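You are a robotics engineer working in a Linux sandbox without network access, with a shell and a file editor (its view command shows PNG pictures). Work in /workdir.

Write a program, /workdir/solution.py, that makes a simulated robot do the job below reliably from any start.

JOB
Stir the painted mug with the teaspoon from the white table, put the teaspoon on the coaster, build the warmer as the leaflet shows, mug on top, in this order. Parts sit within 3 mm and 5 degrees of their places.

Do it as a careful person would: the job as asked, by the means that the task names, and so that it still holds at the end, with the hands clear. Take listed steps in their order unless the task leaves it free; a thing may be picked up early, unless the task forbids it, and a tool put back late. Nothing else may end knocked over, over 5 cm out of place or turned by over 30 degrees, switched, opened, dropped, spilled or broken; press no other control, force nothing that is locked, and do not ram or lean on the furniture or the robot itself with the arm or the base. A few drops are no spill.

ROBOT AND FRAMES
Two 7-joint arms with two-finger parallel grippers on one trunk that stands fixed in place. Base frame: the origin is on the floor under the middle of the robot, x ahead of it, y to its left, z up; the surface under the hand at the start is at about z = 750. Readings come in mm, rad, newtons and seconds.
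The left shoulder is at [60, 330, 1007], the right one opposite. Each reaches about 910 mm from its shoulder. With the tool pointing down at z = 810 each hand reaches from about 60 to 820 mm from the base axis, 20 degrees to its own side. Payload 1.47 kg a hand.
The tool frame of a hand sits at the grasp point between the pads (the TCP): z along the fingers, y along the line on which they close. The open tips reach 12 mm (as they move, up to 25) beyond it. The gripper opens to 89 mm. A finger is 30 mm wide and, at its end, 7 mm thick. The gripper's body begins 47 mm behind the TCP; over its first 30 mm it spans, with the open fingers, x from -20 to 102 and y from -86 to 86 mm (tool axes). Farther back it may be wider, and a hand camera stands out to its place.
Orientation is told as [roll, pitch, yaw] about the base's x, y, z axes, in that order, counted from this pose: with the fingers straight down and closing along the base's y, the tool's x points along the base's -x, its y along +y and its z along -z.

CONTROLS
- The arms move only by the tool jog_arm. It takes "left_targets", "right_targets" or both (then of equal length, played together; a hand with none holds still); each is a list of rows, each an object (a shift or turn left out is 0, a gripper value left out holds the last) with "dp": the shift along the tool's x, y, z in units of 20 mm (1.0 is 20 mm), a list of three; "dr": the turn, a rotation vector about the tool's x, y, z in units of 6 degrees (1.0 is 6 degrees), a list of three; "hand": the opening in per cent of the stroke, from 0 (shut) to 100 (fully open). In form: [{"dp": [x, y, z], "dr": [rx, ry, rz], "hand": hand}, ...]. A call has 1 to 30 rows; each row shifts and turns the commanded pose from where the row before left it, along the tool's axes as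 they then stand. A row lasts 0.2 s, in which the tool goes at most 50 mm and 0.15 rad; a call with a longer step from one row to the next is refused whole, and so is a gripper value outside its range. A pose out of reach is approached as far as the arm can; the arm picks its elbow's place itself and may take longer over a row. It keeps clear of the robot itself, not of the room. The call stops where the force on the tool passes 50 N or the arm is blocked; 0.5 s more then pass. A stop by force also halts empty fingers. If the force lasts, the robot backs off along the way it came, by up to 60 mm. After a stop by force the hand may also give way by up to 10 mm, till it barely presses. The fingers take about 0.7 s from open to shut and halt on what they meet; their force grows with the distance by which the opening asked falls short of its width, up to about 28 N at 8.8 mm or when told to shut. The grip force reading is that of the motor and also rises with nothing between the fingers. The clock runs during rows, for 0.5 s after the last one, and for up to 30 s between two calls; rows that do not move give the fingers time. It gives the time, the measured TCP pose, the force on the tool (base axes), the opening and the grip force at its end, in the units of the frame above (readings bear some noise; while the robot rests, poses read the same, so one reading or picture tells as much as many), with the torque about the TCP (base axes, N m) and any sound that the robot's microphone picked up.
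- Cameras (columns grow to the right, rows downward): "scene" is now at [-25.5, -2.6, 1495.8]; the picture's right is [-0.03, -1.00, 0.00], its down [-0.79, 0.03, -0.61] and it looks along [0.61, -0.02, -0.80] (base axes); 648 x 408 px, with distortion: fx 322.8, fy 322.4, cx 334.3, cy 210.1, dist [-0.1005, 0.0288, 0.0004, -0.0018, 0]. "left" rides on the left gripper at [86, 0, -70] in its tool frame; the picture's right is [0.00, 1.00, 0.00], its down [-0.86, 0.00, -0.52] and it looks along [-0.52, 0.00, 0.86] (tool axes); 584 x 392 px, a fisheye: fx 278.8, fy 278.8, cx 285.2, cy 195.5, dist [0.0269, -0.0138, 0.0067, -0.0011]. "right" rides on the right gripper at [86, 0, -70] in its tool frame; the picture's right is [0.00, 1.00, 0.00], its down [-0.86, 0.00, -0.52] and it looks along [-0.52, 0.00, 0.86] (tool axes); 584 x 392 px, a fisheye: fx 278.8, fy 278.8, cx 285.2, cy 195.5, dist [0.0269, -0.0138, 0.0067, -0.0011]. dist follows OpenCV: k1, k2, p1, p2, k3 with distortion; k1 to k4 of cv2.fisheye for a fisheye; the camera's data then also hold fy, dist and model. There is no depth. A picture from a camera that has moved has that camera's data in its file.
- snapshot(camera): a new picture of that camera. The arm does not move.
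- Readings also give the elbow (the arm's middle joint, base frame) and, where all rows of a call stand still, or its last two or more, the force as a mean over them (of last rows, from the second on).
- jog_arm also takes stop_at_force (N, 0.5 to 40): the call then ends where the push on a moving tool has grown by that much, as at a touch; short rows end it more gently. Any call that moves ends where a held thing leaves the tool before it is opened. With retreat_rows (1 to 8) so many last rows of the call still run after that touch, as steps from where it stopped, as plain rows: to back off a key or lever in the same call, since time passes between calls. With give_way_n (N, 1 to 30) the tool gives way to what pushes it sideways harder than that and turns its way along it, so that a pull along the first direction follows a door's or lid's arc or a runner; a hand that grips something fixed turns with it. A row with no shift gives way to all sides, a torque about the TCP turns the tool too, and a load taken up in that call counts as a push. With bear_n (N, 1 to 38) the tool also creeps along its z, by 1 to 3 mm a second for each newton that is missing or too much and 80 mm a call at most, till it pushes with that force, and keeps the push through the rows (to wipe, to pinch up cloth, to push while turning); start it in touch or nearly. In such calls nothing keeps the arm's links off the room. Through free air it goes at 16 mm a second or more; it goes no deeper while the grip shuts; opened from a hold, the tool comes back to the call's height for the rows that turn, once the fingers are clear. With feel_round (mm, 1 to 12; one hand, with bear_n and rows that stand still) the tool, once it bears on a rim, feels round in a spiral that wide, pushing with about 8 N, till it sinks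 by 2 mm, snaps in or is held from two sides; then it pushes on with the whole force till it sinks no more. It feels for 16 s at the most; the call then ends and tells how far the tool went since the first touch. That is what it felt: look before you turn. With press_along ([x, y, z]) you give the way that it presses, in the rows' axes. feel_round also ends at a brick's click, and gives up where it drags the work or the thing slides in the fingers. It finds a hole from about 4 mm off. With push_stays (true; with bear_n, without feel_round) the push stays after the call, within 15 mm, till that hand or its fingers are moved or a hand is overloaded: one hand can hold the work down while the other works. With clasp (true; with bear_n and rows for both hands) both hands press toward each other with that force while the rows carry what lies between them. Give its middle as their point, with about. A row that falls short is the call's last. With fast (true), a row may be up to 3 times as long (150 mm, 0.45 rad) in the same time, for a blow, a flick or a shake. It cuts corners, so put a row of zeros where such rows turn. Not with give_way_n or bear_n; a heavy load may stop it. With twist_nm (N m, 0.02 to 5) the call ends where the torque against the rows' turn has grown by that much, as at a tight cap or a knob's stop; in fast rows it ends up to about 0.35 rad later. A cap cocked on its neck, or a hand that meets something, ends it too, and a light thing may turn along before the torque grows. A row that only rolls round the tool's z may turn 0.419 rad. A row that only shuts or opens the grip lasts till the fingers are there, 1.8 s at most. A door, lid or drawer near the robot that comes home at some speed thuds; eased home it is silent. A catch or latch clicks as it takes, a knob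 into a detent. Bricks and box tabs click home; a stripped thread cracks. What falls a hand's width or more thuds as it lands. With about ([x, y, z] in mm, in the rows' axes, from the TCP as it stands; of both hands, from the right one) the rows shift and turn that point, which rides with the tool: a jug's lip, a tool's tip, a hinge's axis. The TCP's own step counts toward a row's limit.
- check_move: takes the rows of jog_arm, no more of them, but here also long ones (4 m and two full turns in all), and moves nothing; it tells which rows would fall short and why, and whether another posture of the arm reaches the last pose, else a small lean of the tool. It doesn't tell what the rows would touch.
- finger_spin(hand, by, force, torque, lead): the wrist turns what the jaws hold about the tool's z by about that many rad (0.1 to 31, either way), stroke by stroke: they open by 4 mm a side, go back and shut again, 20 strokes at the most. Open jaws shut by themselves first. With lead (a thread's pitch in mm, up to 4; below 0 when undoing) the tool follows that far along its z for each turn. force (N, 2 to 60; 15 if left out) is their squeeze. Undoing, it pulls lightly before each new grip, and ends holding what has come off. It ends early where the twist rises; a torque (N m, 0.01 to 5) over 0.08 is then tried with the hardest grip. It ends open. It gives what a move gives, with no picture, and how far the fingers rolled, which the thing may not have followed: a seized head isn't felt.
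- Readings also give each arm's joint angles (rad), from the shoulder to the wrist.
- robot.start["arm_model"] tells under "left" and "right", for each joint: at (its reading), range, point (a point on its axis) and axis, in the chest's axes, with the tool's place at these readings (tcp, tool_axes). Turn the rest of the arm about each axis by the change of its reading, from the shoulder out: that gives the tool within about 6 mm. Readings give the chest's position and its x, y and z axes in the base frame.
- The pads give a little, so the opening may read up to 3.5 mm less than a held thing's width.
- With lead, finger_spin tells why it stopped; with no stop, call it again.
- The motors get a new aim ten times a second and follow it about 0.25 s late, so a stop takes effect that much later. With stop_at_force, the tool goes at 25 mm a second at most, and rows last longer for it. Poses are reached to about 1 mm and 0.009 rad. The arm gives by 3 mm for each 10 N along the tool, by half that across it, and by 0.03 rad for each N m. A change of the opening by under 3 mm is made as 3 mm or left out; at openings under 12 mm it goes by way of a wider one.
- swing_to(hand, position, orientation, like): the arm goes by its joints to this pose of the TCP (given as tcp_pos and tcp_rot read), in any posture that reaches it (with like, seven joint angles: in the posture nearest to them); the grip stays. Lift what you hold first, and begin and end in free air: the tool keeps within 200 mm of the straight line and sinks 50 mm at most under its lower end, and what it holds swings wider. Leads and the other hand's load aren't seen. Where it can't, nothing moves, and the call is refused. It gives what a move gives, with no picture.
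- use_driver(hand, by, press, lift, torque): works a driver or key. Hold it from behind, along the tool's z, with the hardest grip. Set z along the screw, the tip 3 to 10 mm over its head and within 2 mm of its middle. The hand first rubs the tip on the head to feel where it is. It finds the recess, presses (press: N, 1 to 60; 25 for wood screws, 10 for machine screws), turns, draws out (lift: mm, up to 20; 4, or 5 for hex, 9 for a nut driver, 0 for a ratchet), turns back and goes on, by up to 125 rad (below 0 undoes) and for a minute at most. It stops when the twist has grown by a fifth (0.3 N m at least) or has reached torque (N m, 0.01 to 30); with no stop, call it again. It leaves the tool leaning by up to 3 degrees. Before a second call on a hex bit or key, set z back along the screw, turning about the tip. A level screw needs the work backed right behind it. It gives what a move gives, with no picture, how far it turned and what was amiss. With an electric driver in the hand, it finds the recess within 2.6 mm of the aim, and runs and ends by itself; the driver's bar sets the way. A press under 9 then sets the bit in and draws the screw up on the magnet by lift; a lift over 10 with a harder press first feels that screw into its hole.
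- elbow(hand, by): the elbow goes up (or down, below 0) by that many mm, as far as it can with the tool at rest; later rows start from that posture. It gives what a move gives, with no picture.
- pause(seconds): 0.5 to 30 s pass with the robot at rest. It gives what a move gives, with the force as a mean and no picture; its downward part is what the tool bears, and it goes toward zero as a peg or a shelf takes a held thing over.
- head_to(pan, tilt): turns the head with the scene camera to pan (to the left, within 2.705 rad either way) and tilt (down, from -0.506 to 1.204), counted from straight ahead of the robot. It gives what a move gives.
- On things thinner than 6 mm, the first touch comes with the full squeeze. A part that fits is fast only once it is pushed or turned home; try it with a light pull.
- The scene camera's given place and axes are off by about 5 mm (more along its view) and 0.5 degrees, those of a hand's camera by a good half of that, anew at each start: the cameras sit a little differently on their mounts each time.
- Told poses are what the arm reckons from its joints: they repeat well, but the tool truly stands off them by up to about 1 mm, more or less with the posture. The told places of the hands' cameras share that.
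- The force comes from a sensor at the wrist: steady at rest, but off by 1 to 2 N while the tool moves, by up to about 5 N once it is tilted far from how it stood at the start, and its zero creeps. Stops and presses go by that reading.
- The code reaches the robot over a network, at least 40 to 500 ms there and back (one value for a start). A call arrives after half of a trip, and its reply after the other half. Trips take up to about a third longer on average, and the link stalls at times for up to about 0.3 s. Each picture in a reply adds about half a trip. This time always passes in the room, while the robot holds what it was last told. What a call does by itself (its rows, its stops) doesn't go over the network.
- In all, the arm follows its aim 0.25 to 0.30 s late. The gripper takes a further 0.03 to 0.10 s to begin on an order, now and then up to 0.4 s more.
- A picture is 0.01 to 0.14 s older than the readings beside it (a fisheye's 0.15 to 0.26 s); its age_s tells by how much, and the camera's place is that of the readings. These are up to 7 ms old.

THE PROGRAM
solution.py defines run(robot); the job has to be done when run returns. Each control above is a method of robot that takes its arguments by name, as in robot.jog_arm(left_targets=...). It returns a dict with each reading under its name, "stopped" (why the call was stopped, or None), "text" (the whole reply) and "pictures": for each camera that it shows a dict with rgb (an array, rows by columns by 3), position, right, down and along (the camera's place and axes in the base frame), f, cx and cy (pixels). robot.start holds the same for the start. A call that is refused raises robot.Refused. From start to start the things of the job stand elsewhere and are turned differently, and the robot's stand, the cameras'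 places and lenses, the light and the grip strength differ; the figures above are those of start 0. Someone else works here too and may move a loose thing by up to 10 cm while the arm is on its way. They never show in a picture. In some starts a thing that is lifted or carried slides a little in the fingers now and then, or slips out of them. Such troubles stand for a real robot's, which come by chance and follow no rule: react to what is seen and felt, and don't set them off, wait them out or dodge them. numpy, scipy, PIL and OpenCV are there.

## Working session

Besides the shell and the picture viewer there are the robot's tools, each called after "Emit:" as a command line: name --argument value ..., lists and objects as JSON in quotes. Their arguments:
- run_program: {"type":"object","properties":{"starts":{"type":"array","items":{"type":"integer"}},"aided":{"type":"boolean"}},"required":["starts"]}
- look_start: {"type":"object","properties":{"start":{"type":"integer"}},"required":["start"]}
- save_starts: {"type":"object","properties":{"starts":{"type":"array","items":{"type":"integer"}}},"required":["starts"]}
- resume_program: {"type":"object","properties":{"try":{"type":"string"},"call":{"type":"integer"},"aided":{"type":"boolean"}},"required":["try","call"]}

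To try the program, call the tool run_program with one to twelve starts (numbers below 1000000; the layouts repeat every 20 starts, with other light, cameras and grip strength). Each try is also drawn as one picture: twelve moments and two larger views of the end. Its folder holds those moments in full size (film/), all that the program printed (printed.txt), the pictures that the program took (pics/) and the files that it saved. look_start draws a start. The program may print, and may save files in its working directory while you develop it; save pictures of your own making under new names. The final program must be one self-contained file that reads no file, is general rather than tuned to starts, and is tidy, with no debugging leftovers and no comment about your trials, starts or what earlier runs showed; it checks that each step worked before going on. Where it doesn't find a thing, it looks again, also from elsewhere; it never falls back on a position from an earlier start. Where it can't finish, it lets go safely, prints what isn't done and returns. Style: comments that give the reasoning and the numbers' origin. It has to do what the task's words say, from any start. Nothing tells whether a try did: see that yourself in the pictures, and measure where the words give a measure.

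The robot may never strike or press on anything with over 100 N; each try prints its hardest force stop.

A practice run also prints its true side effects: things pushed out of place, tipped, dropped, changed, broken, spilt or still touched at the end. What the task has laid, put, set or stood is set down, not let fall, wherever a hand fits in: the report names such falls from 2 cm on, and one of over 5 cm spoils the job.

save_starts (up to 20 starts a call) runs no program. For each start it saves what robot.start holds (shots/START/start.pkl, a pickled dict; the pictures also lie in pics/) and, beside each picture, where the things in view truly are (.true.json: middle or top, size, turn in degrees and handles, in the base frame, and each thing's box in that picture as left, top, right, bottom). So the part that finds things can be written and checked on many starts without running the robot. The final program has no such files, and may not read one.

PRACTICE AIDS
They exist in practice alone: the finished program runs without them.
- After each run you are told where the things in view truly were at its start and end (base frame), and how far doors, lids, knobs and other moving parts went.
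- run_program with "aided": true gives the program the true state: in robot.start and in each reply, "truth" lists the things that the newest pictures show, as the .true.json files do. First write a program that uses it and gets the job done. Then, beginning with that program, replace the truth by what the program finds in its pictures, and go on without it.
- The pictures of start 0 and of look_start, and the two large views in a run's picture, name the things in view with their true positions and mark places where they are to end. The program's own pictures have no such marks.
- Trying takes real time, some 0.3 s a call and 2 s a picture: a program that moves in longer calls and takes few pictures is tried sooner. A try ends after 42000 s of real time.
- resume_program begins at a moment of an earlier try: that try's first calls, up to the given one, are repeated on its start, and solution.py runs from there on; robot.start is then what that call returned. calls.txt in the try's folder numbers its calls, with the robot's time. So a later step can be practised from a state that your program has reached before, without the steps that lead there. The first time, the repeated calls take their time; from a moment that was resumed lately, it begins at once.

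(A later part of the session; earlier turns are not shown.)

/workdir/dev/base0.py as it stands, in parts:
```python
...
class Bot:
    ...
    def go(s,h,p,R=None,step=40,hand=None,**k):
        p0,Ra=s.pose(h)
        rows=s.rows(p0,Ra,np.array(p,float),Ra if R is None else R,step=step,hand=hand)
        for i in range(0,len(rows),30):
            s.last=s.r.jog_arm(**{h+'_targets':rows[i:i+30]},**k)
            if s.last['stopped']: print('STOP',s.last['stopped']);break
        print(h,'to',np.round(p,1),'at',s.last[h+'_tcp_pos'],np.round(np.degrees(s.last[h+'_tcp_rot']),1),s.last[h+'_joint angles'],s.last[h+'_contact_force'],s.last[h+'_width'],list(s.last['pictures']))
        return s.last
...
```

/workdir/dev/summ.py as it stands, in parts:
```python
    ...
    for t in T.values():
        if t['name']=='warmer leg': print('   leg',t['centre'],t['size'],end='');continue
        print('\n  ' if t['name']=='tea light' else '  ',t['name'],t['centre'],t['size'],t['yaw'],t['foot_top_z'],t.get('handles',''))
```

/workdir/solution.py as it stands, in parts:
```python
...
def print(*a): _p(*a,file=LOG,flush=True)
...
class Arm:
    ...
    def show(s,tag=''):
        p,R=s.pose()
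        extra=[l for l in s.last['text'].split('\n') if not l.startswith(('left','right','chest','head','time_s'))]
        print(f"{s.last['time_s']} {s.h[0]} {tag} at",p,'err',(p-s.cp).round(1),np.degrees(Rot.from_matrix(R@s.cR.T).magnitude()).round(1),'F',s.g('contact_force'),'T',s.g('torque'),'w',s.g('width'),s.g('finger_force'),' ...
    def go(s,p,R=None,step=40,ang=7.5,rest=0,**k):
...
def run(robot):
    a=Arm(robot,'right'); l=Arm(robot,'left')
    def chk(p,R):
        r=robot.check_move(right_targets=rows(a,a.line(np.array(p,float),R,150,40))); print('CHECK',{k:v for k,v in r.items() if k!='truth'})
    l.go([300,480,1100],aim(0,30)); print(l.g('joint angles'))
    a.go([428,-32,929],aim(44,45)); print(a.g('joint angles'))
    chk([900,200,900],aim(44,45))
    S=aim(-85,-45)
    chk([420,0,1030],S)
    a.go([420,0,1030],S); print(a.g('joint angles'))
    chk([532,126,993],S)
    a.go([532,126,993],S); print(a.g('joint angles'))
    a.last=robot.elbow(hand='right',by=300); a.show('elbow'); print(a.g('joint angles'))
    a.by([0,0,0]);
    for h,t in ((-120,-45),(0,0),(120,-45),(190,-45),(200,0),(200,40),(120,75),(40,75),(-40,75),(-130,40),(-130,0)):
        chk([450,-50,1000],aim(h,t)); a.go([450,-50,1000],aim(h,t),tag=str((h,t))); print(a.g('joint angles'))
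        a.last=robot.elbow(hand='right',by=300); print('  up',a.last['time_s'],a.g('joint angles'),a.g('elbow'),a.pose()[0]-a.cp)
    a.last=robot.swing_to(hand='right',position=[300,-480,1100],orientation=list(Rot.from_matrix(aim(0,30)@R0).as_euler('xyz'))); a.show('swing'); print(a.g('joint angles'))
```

```bash
cd /workdir
mkdir -p src; cat > src/1_geom.py <<'E'
"""Stir the mug, lay the teaspoon on the coaster, build the mug warmer.

The leaflet's steps: (1) the base, (2) the tea light into its pocket, (3) four
legs, pins up, into its sockets, (4) the grate, tabs up, onto the pins, (5) the
mug onto the middle of the grate, its handle running the way the tabs run.

Things are found by colour in top views and then measured by fitting their
edges in the hand cameras' pictures. For every thing that is carried, the arm,
the grip and the final turn are chosen together, by reach and by clearance.
Lengths are in mm, angles in degrees, forces in N; poses are 4 x 4 matrices.
"""
import itertools

import cv2
import numpy as np
from scipy import ndimage
from scipy.spatial.transform import Rotation

TABLE = 750.0
X, Y, Z = np.eye(3)
inv = np.linalg.inv
norm = np.linalg.norm


class Trouble(Exception):
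    """A step went wrong; it may be tried again after a fresh look."""


# ------------------------------------------------------------------ geometry

def frame(position=(0, 0, 0), axes=None):
    pose = np.eye(4)
    pose[:3, 3] = position
    if axes is not None:
        pose[:3, :3] = axes
    return pose


def shift(x=0.0, y=0.0, z=0.0):
    return frame((x, y, z))


def turn(axis, degrees):
    return frame(axes=Rotation.from_rotvec(axis * degrees, degrees=True).as_matrix())


def carry(pose, points):
    """Points of a frame, told in the frame above it (for one pose or many)."""
    return np.asarray(points, float) @ np.swapaxes(pose[..., :3, :3], -1, -2) + (
        pose[:3, 3] if pose.ndim == 2 else pose[..., None, :3, 3])


def wrap(degrees):
    return (degrees + 180) % 360 - 180


def bearing(vector):
    return np.degrees(np.arctan2(vector[1], vector[0]))


def unit(vectors):
    return vectors / (norm(vectors, axis=-1, keepdims=True) + 1e-9)


def dot(a, b):
    return np.sum(a * b, axis=-1)


def angle(a, b):
    return np.degrees(np.arccos(np.clip(dot(unit(a), unit(b)), -1, 1)))


def gap(a, b):
    """Distance and angle between two poses."""
    return (norm(a[:3, 3] - b[:3, 3]),
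            np.degrees(Rotation.from_matrix(a[:3, :3].T @ b[:3, :3]).magnitude()))


def raised(pose, height):
    return shift(z=height) @ pose


def aim(heading, tilt):
    """The tool pointing down, its camera on the side `heading`; `tilt` swings
    the fingers to that side, which brings the camera on top."""
    return turn(Z, heading) @ turn(Y, -tilt) @ np.diag([1.0, -1.0, -1.0, 1.0])


def heading_of(pose):
    return bearing(pose[:3, 1]) + 90


def line(start, end, step=40.0, spin=7.5, long_way=False):
    """Poses after `start` up to `end`, within a row's limits (50 mm, 8.6 deg).
    Heading and tilt change apart, so that a level load stays level."""
    swing = wrap(heading_of(end) - heading_of(start))
    if long_way:
        swing -= np.copysign(360, swing)
    rest = Rotation.from_matrix((inv(start) @ turn(Z, -swing) @ end)[:3, :3]).as_rotvec(degrees=True)
    way = end[:3, 3] - start[:3, 3]
    count = max(1, int(np.ceil(max(norm(way) / step, (abs(swing) + norm(rest)) / spin) - 1e-6)))
    part = np.arange(1, count + 1)[:, None] / count
    poses = np.tile(np.eye(4), (count, 1, 1))
    poses[:, :3, 3] = start[:3, 3] + part * way
    poses[:, :3, :3] = (Rotation.from_rotvec(part * swing * Z, degrees=True).as_matrix() @ start[:3, :3]
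                        @ Rotation.from_rotvec(part * rest, degrees=True).as_matrix())
    return list(poses)


def shell(xs, ys, zs, step):
    """Points on the faces of a box, given by its three ranges."""
    ticks = [np.linspace(a, b, int(np.ceil(abs(b - a) / step)) + 1) for a, b in (xs, ys, zs)]
    points = np.stack(np.meshgrid(*ticks), -1).reshape(-1, 3)
    return points[((points == points.min(0)) | (points == points.max(0))).any(1)]
E
cat > src/2_things.py <<'E'


# -------------------------------------------------------------------- things
# Sizes were measured in rectified close-ups. A thing's frame has its origin in
# the middle of its underside, z up; x points to the spoon's bowl, to the mug's
# handle, along the grate's tabs, and on the board from the rack to the grate.

SOCKETS = [(43, 43), (43, -43), (-43, -43), (-43, 43)]      # also the grate's holes
RACK_HOLES = [(-88, 6), (-88, 42), (-48, 6), (-48, 42)]
BASE_TOP, BASE_FLOOR = 18.0, 4.0    # the pocket and the sockets are equally deep
BOARD_TOP, RACK_TOP, RAIL_TOP = 8.0, 24.0, 16.0
LEG_SHOULDER, LEG_TOP = 62.0, 70.0
PLATE = 3.0                         # the grate's thickness
COASTER_TOP = 6.0
MUG_RIM, MUG_FLOOR, MUG_RADIUS = 103.0, 7.0, 40.5
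BOWL = np.array([47.0, 0.0, 6.0])   # middle of the spoon's bowl, 23 mm behind its tip

# What a thing fills: (x, y, half length, half width or None if round, top).
SOLIDS = {
    'teaspoon': [(-22, 0, 48, 4, 12), (47, 0, 23, 14, 14)],
    'mug': [(0, 0, MUG_RADIUS, None, MUG_RIM), (58, 0, 20, 7, 97)],
    'coaster': [(0, 0, 50, None, COASTER_TOP)],
    'base': [(0, 0, 56, 56, BASE_TOP)],
    'board': [(0, 0, 105, 60, BOARD_TOP), (-68, 24, 35, 32, RACK_TOP)],
    'tea light': [(0, 0, 19, None, 16)],
    'leg': [(0, 0, 6, None, LEG_TOP)],
    'grate': [(0, 0, 55, 55, PLATE), (0, 53.5, 30, 1.5, 19), (0, -53.5, 30, 1.5, 19)],
}


class Thing:
    """A thing and where it is believed to be. It rides along with its parent:
    the board or base it sits in, or the hand that holds it."""

    def __init__(self, kind, pose=None, parent=None):
        self.kind, self.parent = kind, parent
        self.local = pose

    @property
    def pose(self):
        return self.local if self.parent is None else self.parent.pose @ self.local

    @pose.setter
    def pose(self, pose):
        self.local = pose if self.parent is None else inv(self.parent.pose) @ pose

    @property
    def place(self):
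        return self.pose[:3, 3]

    def ride_on(self, parent):
        pose = self.pose
        self.parent = parent
        self.pose = pose

    def skin(self):
        """Points on its surface, in its own frame."""
        parts = []
        for x, y, length, width, top in SOLIDS[self.kind]:
            if width is None:
                parts.append([(x + length * np.cos(a), y + length * np.sin(a), z)
                              for a in np.arange(12) * np.pi / 6 for z in np.linspace(0, top, 4)])
            else:
                parts.append(shell((x - length, x + length), (y - width, y + width), (0, top), 20))
        return np.vstack(parts)

    def distance(self, points):
        """How far points of the base frame are from it (below 0: inside)."""
        own = carry(inv(self.pose), points)
        nearest = np.inf
        for x, y, length, width, top in SOLIDS[self.kind]:
            dx, dy = own[..., 0] - x, own[..., 1] - y
            side = np.hypot(dx, dy) - length if width is None else corner(abs(dx) - length, abs(dy) - width)
            nearest = np.minimum(nearest, corner(side, abs(own[..., 2] - top / 2) - top / 2))
        return nearest


def corner(a, b):
    """Signed distance from a right-angled corner, given those from its sides."""
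    return np.hypot(np.maximum(a, 0), np.maximum(b, 0)) + np.minimum(np.maximum(a, b), 0)
E
cat > src/4_arm.py <<'E'


# ---------------------------------------------------------------------- arms

STROKE = 89.0
CAMERA_AT = np.array([86.0, 0.0, -70.0])
CAMERA_ALONG = np.array([-0.516, 0.0, 0.856])
FINGERS_DOWN = np.diag([-1.0, 1.0, -1.0])   # the tool's axes at roll = pitch = yaw = 0


def tip_reach(opening):
    """How far the tips stand beyond the TCP (felt against the table)."""
    return np.interp(opening, [0, 25, 40, 60, 81, 89], [25, 25.2, 24.4, 21.7, 15.5, 12.7])


def finger_points(opening):
    half, tip = opening / 2, tip_reach(opening)
    one = np.vstack([shell((-15, 15), (half, half + 7), (tip - 15, tip), 10),
                     shell((-16, 16), (half, half + 14), (tip - 50, tip - 15), 16)])
    return np.vstack([one, one * (1, -1, 1)])


def body_points(opening):
    """The rest of the hand, as measured in the other hand's pictures."""
    knuckle = np.linspace((0, opening / 2 + 18, tip_reach(opening) - 48),
                          (0, 53 + 0.36 * opening, -38 - 0.36 * opening), 4)
    return np.vstack([knuckle, knuckle * (1, -1, 1),
                      shell((-21, 21), (-50, 50), (-62, -47), 15),
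                      shell((-34, 34), (-50, 50), (-150, -85), 25),
                      shell((-56, -56), (-25, 25), (-118, -72), 25),      # the box on its back
                      shell((78, 108), (-13, 13), (-92, -62), 30),        # the camera
                      shell((-36, 36), (-36, 36), (-280, -180), 36)])


def over(value, easy, limit):
    """A cost that is 0 up to `easy`, 1 at `limit`, and prohibitive past it."""
    part = np.maximum((value - easy) / (limit - easy), 0)
    return part ** 2 + PROHIBITIVE * (part > 1) * part


PROHIBITIVE = 100.0


class Arm:
    """One arm. Rows count from the commanded pose, so that is kept here."""

    def __init__(self, robot, side):
        self.robot, self.side = robot, side
        self.reply = robot.start
        self.command = self.pose
        self.opening = STROKE
        self.load = None
        self.mount = Thing('camera', np.eye(4))     # the camera's error on its mount
        self.out = 1 if side == 'left' else -1
        self.shoulder = np.array([60.0, 330.0 * self.out, 1007.0])
        # Far enough to the side for the other arm to have the whole table.
        self.rest = shift(330, 640 * self.out, 1080) @ aim(20 * self.out, 0)

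    def read(self, name):
        return np.array(self.reply[f'{self.side}_{name}'], float)

    @property
    def pose(self):
        axes = Rotation.from_euler('xyz', self.read('tcp_rot')).as_matrix() @ FINGERS_DOWN
        return frame(self.read('tcp_pos'), axes)

    def posture(self, poses):
        """The wrist's place and a cost for each pose, with the elbow up.

        From arm_model: upper arm 297.7, forearm 351.2 with its axis 12.7 deg
        below that line; the wrist is 247 behind the TCP and 76 off the tool's
        axis. Costly are a stretched or folded arm, the last joint's stop (175
        deg) and a straight wrist, near which joints 5 and 7 wind up."""
        along = poses[:, :3, 2]
        flange = poses[:, :3, 3] - 247 * along - self.shoulder
        forearm = unit(flange * (1, 1, 0))
        for _ in range(6):
            outward = unit(forearm - dot(forearm, along)[:, None] * along)
            wrist = flange - 76 * outward
            span = norm(wrist, axis=1)
            level = unit(wrist * (1, 1, 0))
            bend = np.arccos(np.clip((span ** 2 + 351.2 ** 2 - 297.7 ** 2) / (2 * 351.2 * span), -1, 1))
            slope = (np.arcsin(wrist[:, 2] / span) - bend - np.radians(12.7))[:, None]
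            forearm = np.cos(slope) * level + np.sin(slope) * Z
        joint5 = angle(np.cross(forearm, along), np.cross(Z, level))
        joint6 = angle(forearm, along)
        joint7 = angle(outward, poses[:, :3, 0])
        cost = (3 * over(span, 570, 640) + 3 * over(-span, -330, -240) + 3 * over(joint5, 70, 125)
                + 3 * over(-joint6, -35, -15) + over(joint6, 135, 160) + 3 * over(joint7, 135, 167))
        return wrist + self.shoulder, cost

    def rows(self, poses):
        rows, last = [], self.command
        for pose in poses:
            step = inv(last) @ pose
            rows.append({'dp': (step[:3, 3] / 20).tolist(),
                         'dr': (Rotation.from_matrix(step[:3, :3]).as_rotvec(degrees=True) / 6).tolist()})
            last = pose
        return rows

    def can_follow(self, poses):
        every = max(3, len(poses) // 25 + 1)
        rows = self.rows(poses[::-every][::-1])
        return 'fall short' not in self.robot.check_move(**{f'{self.side}_targets': rows})['text']

    def follow(self, poses, opening=None, touch=None):
        """Go through the poses; with `touch`, only until the force has grown by
        that much. Tells whether it ended at such a touch."""
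        options = {} if touch is None else {'stop_at_force': touch}
        for first in range(0, len(poses), 30):
            part = poses[first:first + 30]
            rows = self.rows(part)
            if opening is not None and first == 0:
                rows[0]['hand'] = 100 * opening / STROKE
                self.opening = opening
            self.reply = self.robot.jog_arm(**{f'{self.side}_targets': rows}, **options)
            if self.reply['stopped']:
                # The command now lies on the way, as far along as the tool got.
                way = [p for a, b in zip([self.command] + part, part) for p in [a] + line(a, b, 0.2, 0.2)]
                now = self.pose
                self.command = way[np.argmin(norm((np.array(way) - now) * (50, 50, 50, 1), axis=(1, 2)))]
                if gap(self.command, now)[0] > 3:
                    self.command = now
                self.check_load()
                if touch is None:
                    raise Trouble(f'the {self.side} arm was stopped')
                return True
            self.command = part[-1]
            distance, turned = gap(self.command, self.pose)
            if distance > 5 or turned > 3:
                self.command = self.pose
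                raise Trouble(f'the {self.side} arm fell short')
            self.check_load()
        return False

    def move(self, pose, step=40.0, opening=None, touch=None, wait=0):
        return self.follow(line(self.command, pose, step) + [pose] * wait, opening, touch)

    def rise(self, height, **how):
        return self.move(raised(self.command, height), **how)

    def set_opening(self, opening):
        self.follow([self.command], opening)

    def swing(self, pose):
        """Go by the joints, into the elbow-up posture that `posture` reckons with."""
        towards = -self.out * np.radians(bearing(pose[:3, 3] - self.shoulder))
        angles = Rotation.from_matrix(pose[:3, :3] @ FINGERS_DOWN).as_euler('xyz')
        try:
            self.reply = self.robot.swing_to(hand=self.side, position=pose[:3, 3].tolist(),
                                             orientation=angles.tolist(), like=[towards, 0, 0, 1.9, 0, 1.2, 0])
        except self.robot.Refused as refusal:
            raise Trouble(f'the {self.side} arm finds no way') from refusal
        self.command = pose if gap(pose, self.pose)[0] < 3 else self.pose
        self.check_load()

    def check_load(self):
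        """Shut jaws that have closed further have lost what they held."""
        if self.load is not None and self.read('width') < GRIPS[self.load.kind].least:
            thing, self.load = self.load, None
            thing.ride_on(None)
            raise Trouble(f'the {thing.kind} slipped out of the fingers')

    def look(self):
        return View(self.robot.snapshot(camera=self.side)['pictures'][self.side], self)
E
cat > src/5_plan.py <<'E'


# ------------------------------------------------------------------ planning

class Grip:
    """How a kind of thing is held: the opening to come with, the opening to ask
    for, and the range in which the opening reads if the thing is held."""

    def __init__(self, wide, shut, least, most):
        self.wide, self.shut, self.least, self.most = wide, shut, least, most


GRIPS = {
    'teaspoon': Grip(28, 0, 1.0, 13),
    'tea light': Grip(52, 31, 34, 41),      # half the full squeeze, for its thin cup
    'leg': Grip(25, 0, 9, 15),
    'grate': Grip(18, 0, 1.2, 6),
    'mug': Grip(STROKE, 0, 72, 85),
}
HEADINGS = range(0, 360, 15)


def pinch(x, y, floor, heading, tilt, width):
    """A grip on something low: the tips' lowest corner stays at `floor`, and the
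    part of the pads that reaches deepest comes over (x, y)."""
    tip = tip_reach(width)
    tool = aim(heading, tilt)
    pad = carry(tool, (-np.clip(tilt / 2.5, -11, 11), 0, tip - 3))
    lowest = carry(tool, [(-15, 0, tip), (15, 0, tip)])[:, 2].min()
    return shift(x - pad[0], y - pad[1], floor - lowest) @ tool


def grips_for(thing):
    """Ways to hold a thing: (the tool's pose in the thing's frame, a cost).
    Leaning the hand adds up to 150 mm of reach, but upright is preferred."""
    leans = [(tilt, (tilt / 40) ** 2) for tilt in (0, 12, 24, 36, 48)]
    if thing.kind == 'teaspoon':
        # By the handle's edges, so far back that the fingers stay over the mug's
        # rim. With the bowl on the camera's side (heading 0) it stays in view.
        return ([(pinch(-42, 0, 1, 0, tilt, 8), abs(tilt - 35) / 30) for tilt in (15, 25, 35, 45)]
                + [(pinch(-42, 0, 1, 180, tilt, 8), 2 + tilt / 15) for tilt in (-15, -8, 0)])
    if thing.kind == 'tea light':
        # By its upper half, as the pocket swallows all but 2 mm of it.
        return [(pinch(0, 0, 7, heading, tilt, 38), cost) for heading in HEADINGS for tilt, cost in leans]
    if thing.kind == 'grate':
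        return [(pinch(0, y, PLATE + 1.5, heading, tilt, 3), cost)
                for y in (53.5, -53.5) for heading in (0, 180) for tilt, cost in leans]
    if thing.kind == 'mug':
        # Across the body, above the drink's weight, and clear of the handle.
        return [(shift(z=MUG_RIM - 22) @ aim(heading, tilt), cost + abs(wrap(heading)) / 180)
                for heading in HEADINGS if abs(abs(wrap(heading)) - 90) >= 45 for tilt, cost in leans[:4]]
    return [(shift(z=47) @ aim(heading, tilt) @ shift(z=-8), cost) for heading in HEADINGS for tilt, cost in leans]


class Room:
    """What the hands have to keep clear of, and the moves that do so."""

    def __init__(self, things):
        self.things = things
        self.clutter = None

    def clearance(self, poses, points, skip=()):
        spots = carry(poses, points)
        nearest = np.full(spots.shape[:-1], 200.0) if self.clutter is None else self.clutter.distance(spots)
        for thing in self.things:
            if thing.local is not None and thing not in skip and not isinstance(thing.parent, Arm):
                nearest = np.minimum(nearest, thing.distance(spots))
        return nearest.min(-1)

    def cost(self, arm, poses, opening, skip):
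        """How awkward it is to come down to each pose from above."""
        wrists, cost = arm.posture(poses)
        cost = np.maximum(cost, arm.posture(raised(poses, 90))[1])
        able = cost < PROHIBITIVE
        if able.any():
            poses, body = poses[able], body_points(opening)
            joints = np.array([frame(wrist) for wrist in wrists[able]])
            bulk = np.minimum.reduce([self.clearance(poses, body, skip),
                                      self.clearance(joints, [(0, 0, 0)]) - 60,
                                      carry(poses, body)[..., 2].min(1) - TABLE])
            fingers = self.clearance(poses, finger_points(opening), skip)
            cost[able] += 6 * over(-bulk, -28, -3) + 6 * over(-fingers, -10, -0.5)
        return cost

    def goal_costs(self, arm, thing, grips, goal):
        """The cost of each grip (rows) with each of the goal's poses (columns)."""
        poses, extra = goal.poses()
        tools = (poses[None] @ grips[:, None]).reshape(-1, 4, 4)
        _, first, same = np.unique(tools.reshape(-1, 16).round(2) + 0.0, axis=0,
                                   return_index=True, return_inverse=True)
        cost = self.cost(arm, tools[first], GRIPS[thing.kind].wide, [thing] + goal.near_hand)[same.ravel()]
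        room = self.clearance(poses, thing.skin(), [thing] + goal.near_load)
        return cost.reshape(len(grips), -1) + extra + np.clip(1 - room / 25, 0, 2) ** 2

    def plan(self, arms, thing, goals):
        """The best (cost, arm, grip) to take a thing and bring it to all goals."""
        grips, liking = map(np.array, zip(*grips_for(thing)))
        plans = []
        for arm in arms:
            cost = liking + self.cost(arm, thing.pose @ grips, GRIPS[thing.kind].wide, [thing])
            for goal in goals:
                cost += self.goal_costs(arm, thing, grips, goal).min(1)
            plans.append((cost.min(), arm, grips[cost.argmin()]))
        return min(plans, key=lambda plan: plan[0])

    def travel(self, arm, end):
        """Rise just as far as needed, cross over and come down to `end`."""
        start = arm.command
        full = arm.load is not None and arm.load.kind == 'mug'
        step, spin = (12, 4) if full else (40, 7.5) if arm.load is None else (25, 7)
        points = np.vstack([finger_points(arm.read('width')), body_points(arm.read('width'))])
        if arm.load is not None:
            points = np.vstack([points, carry(arm.load.local, arm.load.skin())])

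        def at_least(pose, height):
            return raised(pose, max(0, height - carry(pose, points)[:, 2].min()))

        def crossing(via, long_ways, height):
            stops = [at_least(pose, height) for pose in [start] + via + [end]]
            return [stops[0]] + [pose for a, b, long_way in zip(stops, stops[1:], long_ways)
                                 for pose in line(a, b, step, spin, long_way)]

        # Either way round, straight or by way of an easy pose in front of the shoulder.
        outward = unit((start[:3, 3] + end[:3, 3] - 2 * arm.shoulder) * (1, 1, 0))
        middle = frame(arm.shoulder * (1, 1, 0) + 540 * outward + Z * max(start[2, 3], end[2, 3]))
        easy = middle @ (turn(Z, bearing(outward) - heading_of(start)) @ frame(axes=start[:3, :3]) if full
                         else aim(bearing(outward), 0))
        routes = []
        for via, long_ways in [([], [False]), ([], [True])] + [
                ([easy], ways) for ways in itertools.product([False, True], repeat=2)]:
            for height in np.arange(TABLE + 25, TABLE + 300, 15):
                across = crossing(via, long_ways, height)
                if self.clearance(np.array(across), points).min() > 18:
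                    break
            way = line(start, across[0], step) + across[1:] + line(across[-1], end, step)
            routes.append((arm.posture(np.array(way))[1].max() + len(way) / 30, way))
            if routes[-1][0] < 3:
                break
        for _, way in sorted(routes, key=lambda route: route[0])[:3]:
            if arm.can_follow(way):
                arm.follow(way + [end])
                return
        if full:
            raise Trouble('no level way for the mug')
        # swing_to may sink by 50 mm and swings wide, so it is done high up.
        arm.move(at_least(start, TABLE + 260), step)
        arm.swing(at_least(end, TABLE + 260))
        arm.move(end, step, wait=1)


class Goal:
    """Where a thing may be brought: poses in the frame of a support. The hand
    and its load are meant to come near the things named for them."""

    def __init__(self, support, seats, near_hand=(), near_load=(), extra=0.0):
        self.support, self.seats, self.extra = support, np.array(seats), np.array(extra)
        self.near_hand, self.near_load = list(near_hand), list(near_hand) + list(near_load) + [support]

    def poses(self):
        return self.support.pose @ self.seats, self.extra
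E
cat > dev/job_aided.py <<'E'


import pickle, json, traceback
np.set_printoptions(precision=1,suppress=True,linewidth=200)
LOG=open('log.txt','w')
def log(*a): print(*a,file=LOG,flush=True)
NAMES={'teaspoon':'teaspoon','mug':'painted mug','coaster':'coaster','base':'warmer base','board':'warmer board','tea light':'tea light','leg':'warmer leg','grate':'warmer grate'}
SHOTS=[]
TAG=['']
class View:
    def __init__(s,pic,arm): pass
def _look(self):
    r=self.robot.snapshot(camera=self.side); v=View(None,self); v.truth=r['truth']
    pic={k:x for k,x in r['pictures'][self.side].items() if k!='rgb'}
    SHOTS.append(dict(side=self.side,tool=self.pose,width=float(self.read('width')),truth=r['truth'],tag=TAG[0],pic=pic,load=self.load and (self.load.kind,self.load.local.copy())))
    return v
Arm.look=_look
_follow=Arm.follow
def follow(self,poses,opening=None,touch=None):
    try: return _follow(self,poses,opening,touch)
    finally:
        extra=[l.split('; the commanded')[0][:160] for l in self.reply['text'].split('\n') if not l.startswith(('left','right','chest','head','time_s'))]
        log('   .',self.reply['time_s'],self.side[0],len(poses),self.pose[:3,3],'F',self.read('contact_force'),'w',self.read('width'),'j',np.degrees(self.read('joint angles'))[3:].round(),*extra)
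Arm.follow=follow
def true_pose(kind,t):
    c=np.array(t['centre']);yaw=t['yaw']+(90 if kind in('grate','board') else 0)
    return frame(c-Z*t['size'][2]/2)@turn(Z,yaw)@shift(-18.5 if kind=='mug' else 0)
class Job:
    def __init__(s,robot):
        s.robot=robot; s.arms=[Arm(robot,'left'),Arm(robot,'right')]
        s.spoon,s.mug,s.coaster,s.base,s.board,s.light,s.grate=T=[Thing(k) for k in('teaspoon','mug','coaster','base','board','tea light','grate')]
        s.legs=[Thing('leg',shift(x,y,BOARD_TOP),s.board) for x,y in RACK_HOLES]
        s.room=Room(T+s.legs); s.T=T
        s.update(robot.start['truth'])
    def update(s,truth):
        for th in s.T:
            for t in truth:
                if t['name']==NAMES[th.kind] and th.parent is None:
                    P=true_pose(th.kind,t)
                    if th is s.light and t['tilt']>5 and s.board.local is not None:
                        q=carry(inv(s.board.pose),t['centre']); d=np.array([-1,0,0.]) if -q[0]-105>-q[1]-60 else np.array([0,-1,0.])
                        P=frame(t['centre'])@turn(np.cross(Z,s.board.pose[:3,:3]@d),t['tilt'])@shift(z=-11)
                    if th.local is not None and gap(P,th.pose)[0]>5: log('MOVED',th.kind,th.place,t['centre'],t['yaw'],t['tilt'],'tag',TAG[0])
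                    th.pose=P
        if s.board.local is None and s.grate.local is not None: s.board.pose=s.grate.pose@shift(-45,0,-16)
    def look(s,arm,tag):
        TAG[0]=tag; v=arm.look(); s.update(v.truth)
        if arm.load is not None:
            th=arm.load; c=[t for t in v.truth if t['name']==NAMES[th.kind]]
            if c:
                mid=carry(th.pose,(18.5 if th.kind=='mug' else 0,0,c[0]['size'][2]/2))
                t=min(c,key=lambda t:norm(t['centre']-mid)); d=t['centre']-mid
                log('SLID' if norm(d)>2.5 else 'held',tag,th.kind,'world',d,'tool',arm.pose[:3,:3].T@d,'tilt',t['tilt'],round(angle(th.pose[:3,2],Z)),'yaw',t['yaw'],round(bearing(th.pose[:3,0])))
                if norm(d)>1.5: th.pose=frame(d)@th.pose
        return v
    def use(s,arm):
        for o in s.arms:
            if o is not arm and gap(o.command,o.rest)[0]>5: s.room.travel(o,o.rest)
    def view_pose(s,point,h,t,d):
        A=aim(h,t); return frame(np.array(point)-carry(A,CAMERA_AT+d*CAMERA_ALONG))@A
    def survey(s):
        for arm in s.arms:
            s.room.travel(arm,arm.rest)
        s.robot.snapshot(camera='scene')
        for arm in s.arms:
            s.use(arm)
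            for p,h,t in (((450,330*arm.out,1080),-25*arm.out,40),((450,0,1080),-20*arm.out,40),((600,150*arm.out,1020),-80*arm.out,25)):
                s.room.travel(arm,shift(*p)@aim(h,t)); s.look(arm,'survey')
    def pick(s,thing,goals):
        for _ in range(4):
            cost,arm,grip=s.room.plan(s.arms,thing,goals); was=thing.pose.copy(); G=was@grip
            log('PLAN',thing.kind,round(cost,1),arm.side,round(heading_of(G)),round(90-angle(G[:3,0],Z)))
            if cost>PROHIBITIVE: raise Trouble('no plan')
            s.use(arm)
            if arm.opening<STROKE: arm.set_opening(STROKE)
            hover=raised(G,70)
            while s.room.clearance(hover[None],np.vstack([finger_points(89),body_points(89)]))[0]<20: hover=raised(hover,10)
            s.room.travel(arm,hover); s.look(arm,'hover '+thing.kind)
            if gap(was,thing.pose)[0]>5: continue
            g=GRIPS[thing.kind]; G=thing.pose@grip
            arm.set_opening(g.wide)
            arm.move(raised(G,45 if thing.kind in('mug','leg') else 22),wait=1); s.look(arm,'near '+thing.kind)
            if gap(was,thing.pose)[0]>5: arm.move(hover); continue
            break
        if thing.kind=='teaspoon':
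            arm.move(raised(G,4),step=5,touch=3); arm.move(raised(G,-4),step=1,touch=3); arm.rise(1)
        elif arm.move(G,step=5,touch=4): log('BUMP')
        arm.set_opening(g.shut)
        thing.ride_on(arm); arm.load=thing; arm.check_load(); s.look(arm,'gripped')
        arm.rise(25,step=5,wait=1); s.look(arm,'lifted')
        return arm
    def best(s,arm,goal):
        th=arm.load; c=s.room.goal_costs(arm,th,inv(th.local)[None],goal)[0]
        G=goal.support.pose@goal.seats[c.argmin()]@inv(th.local)
        log('GOAL',th.kind,round(c.min(),1),round(heading_of(G)),round(90-angle(G[:3,0],Z)))
        return goal.seats[c.argmin()]
    def bring(s,arm,goal,height):
        for _ in range(3):
            seat=s.best(arm,goal); was=goal.support.pose.copy()
            s.room.travel(arm,raised(was@seat@inv(arm.load.local),height)); s.look(arm,'over')
            if gap(was,goal.support.pose)[0]<5: break
        return lambda h:raised(goal.support.pose@seat@inv(arm.load.local),h),seat
    def put(s,thing,goal,depth,stop,force):
        arm=s.pick(thing,[goal]); s.seat(arm,goal,depth,stop,force)
    def seat(s,arm,goal,depth,stop,force):
        thing=arm.load
        at,seat=s.bring(arm,goal,depth+40)
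        for e in ((0,0),(1,0),(-1,0),(0,1),(0,-1),(1,1),(-1,-1),(1,-1),(-1,1)):
            arm.move(shift(*e)@at(depth+5),step=8,wait=1); s.look(arm,'close')
            arm.move(shift(*e)@at(stop),step=1.5,touch=force); left=thing.place[2]-(goal.support.pose@seat)[2,3]
            log('SEAT',thing.kind,e,round(left,1))
            if left<max(stop,0)+3: break
            arm.rise(5)
        arm.load=None; thing.ride_on(goal.support); thing.local=seat
        arm.set_opening(GRIPS[thing.kind].wide); arm.rise(45,step=10); arm.rise(35,opening=STROKE,wait=2); s.look(arm,'placed '+thing.kind)
    def run(s):
        s.survey()
        leans=[(h,l) for h in HEADINGS for l in(-10,0,10)]
        stir=Goal(s.mug,[shift(z=MUG_FLOOR+33)@turn(Z,h)@turn(Y,90+l)@frame(-BOWL) for h,l in leans],extra=[abs(l)/20 for h,l in leans])
        lay=Goal(s.coaster,[turn(Z,h)@shift(-6,0,COASTER_TOP) for h in HEADINGS],[s.coaster])
        arm=s.pick(s.spoon,[stir,lay])
        at,_=s.bring(arm,stir,115)
        log('STIR touch',arm.move(at(0),step=5,touch=2))
        for k in range(10):
            arm.follow([shift(18*np.cos(a),18*np.sin(a))@at(0) for a in np.arange(30)*np.pi/3])
        arm.move(at(0)); arm.move(at(115),step=15,wait=2); s.look(arm,'stirred')
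        s.seat(arm,lay,0,-3,1.5)
        s.put(s.light,Goal(s.base,[shift(z=BASE_FLOOR)@turn(Z,h) for h in HEADINGS],[s.base]),14,8.5,4)
        side=s.room.plan(s.arms,s.legs[0],[Goal(s.base,[shift(z=BASE_FLOOR)@turn(Z,h) for h in HEADINGS],[],[s.light])])[1]
        for leg,(x,y) in zip(sorted(s.legs,key=lambda l:norm(l.place-side.shoulder)),sorted(SOCKETS,key=lambda k:-norm(carry(s.base.pose,(*k,0))-side.shoulder))):
            s.put(leg,Goal(s.base,[shift(x,y,BASE_FLOOR)@turn(Z,h) for h in HEADINGS]),14,-3,8)
        s.put(s.grate,Goal(s.base,[shift(z=BASE_FLOOR+LEG_SHOULDER)@turn(Z,h) for h in(0,90,180,270)],[],s.legs),8,-3,4)
        s.put(s.mug,Goal(s.grate,[shift(z=PLATE)@turn(Z,h) for h in(0,180)],[],s.legs),0,-3,4)
        s.look(s.arms[0],'end')
def run(robot):
    try: Job(robot).run(); log('DONE')
    except Trouble as e:
        log('TROUBLE',e); print('TROUBLE',e)
        for c in('left','right','scene'): log([(t['name'],t['centre'],t['tilt']) for t in robot.snapshot(camera=c)['truth'] if t['name'] in NAMES.values()])
    finally: pickle.dump(SHOTS,open('shots.pkl','wb'))
E
cat src/1_geom.py src/2_things.py src/4_arm.py src/5_plan.py dev/job_aided.py > solution.py
cat > dev/plantest.py <<'E'
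import sys,os,json,pickle,time
sys.path.insert(0,'/workdir'); os.chdir('/tmp')
from solution import *
class R: pass
for n in range(20):
    r=R(); r.start=pickle.load(open(f'/workdir/shots/{n}/start.pkl','rb'))
    r.start['truth']=[t for c in('scene','left','right') for t in json.load(open(f'/workdir/shots/{n}/pics/000_{c}.true.json'))['things']]
    s=Job(r); s.update(r.start['truth']); out=[]; t0=time.time()
    def pl(th,goals):
        cost,arm,grip=s.room.plan(s.arms,th,goals); G=th.pose@grip
        out.append(f"{th.kind[:5]} {cost:.0f}{arm.side[0]} {wrap(heading_of(G)):.0f}/{90-angle(G[:3,0],Z):.0f}")
        g=goals[-1]; c=s.room.goal_costs(arm,th,grip[None],g)[0]; th.parent=g.support; th.local=g.seats[c.argmin()]; return arm
    leans=[(h,l) for h in HEADINGS for l in(-10,0,10)]
    stir=Goal(s.mug,[shift(z=MUG_FLOOR+33)@turn(Z,h)@turn(Y,90+l)@frame(-BOWL) for h,l in leans],extra=[abs(l)/20 for h,l in leans])
    pl(s.spoon,[stir,Goal(s.coaster,[turn(Z,h)@shift(-6,0,COASTER_TOP) for h in HEADINGS],[s.coaster])])
    side=pl(s.light,[Goal(s.base,[shift(z=BASE_FLOOR)@turn(Z,h) for h in HEADINGS],[s.base])])
    for leg,(x,y) in zip(sorted(s.legs,key=lambda l:norm(l.place-side.shoulder)),sorted(SOCKETS,key=lambda k:-norm(carry(s.base.pose,(*k,0))-side.shoulder))):
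        pl(leg,[Goal(s.base,[shift(x,y,BASE_FLOOR)@turn(Z,h) for h in HEADINGS])])
    pl(s.grate,[Goal(s.base,[shift(z=BASE_FLOOR+LEG_SHOULDER)@turn(Z,h) for h in(0,90,180,270)],[],s.legs)])
    pl(s.mug,[Goal(s.grate,[shift(z=PLATE)@turn(Z,h) for h in(0,180)],[],s.legs)])
    print(n,' | '.join(out),f'{time.time()-t0:.0f}s')
E
python3 dev/plantest.py
```

```text
0 teasp 1l 44/45 | tea l 1l -97/12 | leg 2l -75/36 | leg 1l 30/12 | leg 0l -105/12 | leg 0l 0/0 | grate 0l 0/0 | mug 0r -6/24 0s
1 teasp 6r -73/15 | tea l 2r -42/40 | leg 2l 75/24 | leg 0l 75/12 | leg 0l 0/0 | leg 0l 75/12 | grate 0l 0/0 | mug 0l -149/12 0s
2 teasp 1l 16/45 | tea l 0l 88/12 | leg 2l -75/36 | leg 0l 0/0 | leg 0l 60/0 | leg 0l 0/0 | grate 0l 0/0 | mug 0l 88/0 0s
3 teasp 5l 1/45 | tea l 2r 84/12 | leg 2r 69/24 | leg 1r 69/24 | leg 1l 24/12 | leg 1l 54/24 | grate 1l -6/12 | mug 0r 12/12 0s
4 teasp 3r 134/0 | tea l 0r 90/12 | leg 3r 75/24 | leg 0r 15/12 | leg 0r 75/12 | leg 0r 45/12 | grate 0r 0/24 | mug 0r -107/0 0s
5 teasp 3r -165/-8 | tea l 0r -76/-9 | leg 2r 75/24 | leg 0r 0/24 | leg 1r 75/24 | leg 1r 60/24 | grate 3r 0/48 | mug 1r -25/24 0s
6 teasp 2r 77/-8 | tea l 1l 78/36 | leg 2l -75/36 | leg 0r 0/12 | leg 0l -90/24 | leg 0l 45/12 | grate 0r 0/24 | mug 0r 133/0 0s
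7 teasp 4r -118/0 | tea l 1r -62/17 | leg 2r 75/24 | leg 0r 15/24 | leg 1r 75/24 | leg 1l 60/24 | grate 1r 0/36 | mug 0r 149/0 0s
8 teasp 2l 53/45 | tea l 0l 79/12 | leg 2l -75/36 | leg 1l 0/0 | leg 0l -105/12 | leg 0l 0/0 | grate 0l 0/0 | mug 0l -25/12 0s
9 teasp 2r 103/45 | tea l 0r 90/12 | leg 3r 75/12 | leg 0r 0/12 | leg 0r 75/12 | leg 0r 15/12 | grate 0r 0/12 | mug 0r 164/0 0s
10 teasp 2r 86/-8 | tea l 0r 90/12 | leg 3r 75/24 | leg 0r 15/12 | leg 0r 75/12 | leg 0r 45/12 | grate 0r 0/24 | mug 0r -16/0 0s
11 teasp 5r 1/0 | tea l 1l -90/1 | leg 2l -75/36 | leg 2l 30/12 | leg 0l -105/12 | leg 0l 0/0 | grate 0l 0/12 | mug 0l -72/24 0s
12 teasp 2r 116/-8 | tea l 3l 90/12 | leg 2l -75/36 | leg 1l 30/12 | leg 0l -105/12 | leg 0l 0/0 | grate 0l 0/12 | mug 1r 0/24 0s
13 teasp 2r -10/-8 | tea l 0r 90/24 | leg 2r 75/24 | leg 0r 0/24 | leg 1r 75/24 | leg 1r 60/24 | grate 1r 0/36 | mug 0r -71/12 0s
14 teasp 2r 86/45 | tea l 2l 89/24 | leg 5l -76/36 | leg 2r 14/36 | leg 2l -91/24 | leg 0l 44/24 | grate 3l -1/24 | mug 2r 66/36 0s
15 teasp 3l 13/45 | tea l 1l 75/12 | leg 2l -75/36 | leg 1l 30/12 | leg 0l -105/12 | leg 0l 0/0 | grate 0l 0/12 | mug 0r -37/12 0s
16 teasp 4r 85/-8 | tea l 0l 90/12 | leg 4l 90/24 | leg 0l 30/12 | leg 0l 90/12 | leg 0l 0/0 | grate 0l 0/12 | mug 1l 64/24 0s
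17 teasp 3r 15/-8 | tea l 2r -32/33 | leg 2r 75/36 | leg 2r 15/36 | leg 2r 75/36 | leg 1l 60/24 | grate 5l 0/24 | mug 2l -91/36 0s
18 teasp 2l -92/-8 | tea l 0r 43/26 | leg 2l 75/24 | leg 0l 90/0 | leg 0l 0/0 | leg 0l 0/0 | grate 0l 0/0 | mug 0l -92/0 0s
19 teasp 4l -112/15 | tea l 0r 28/30 | leg 2l 75/36 | leg 0l 75/12 | leg 0l 0/0 | leg 0l 0/0 | grate 0l 0/0 | mug 0r 126/0 0s
```

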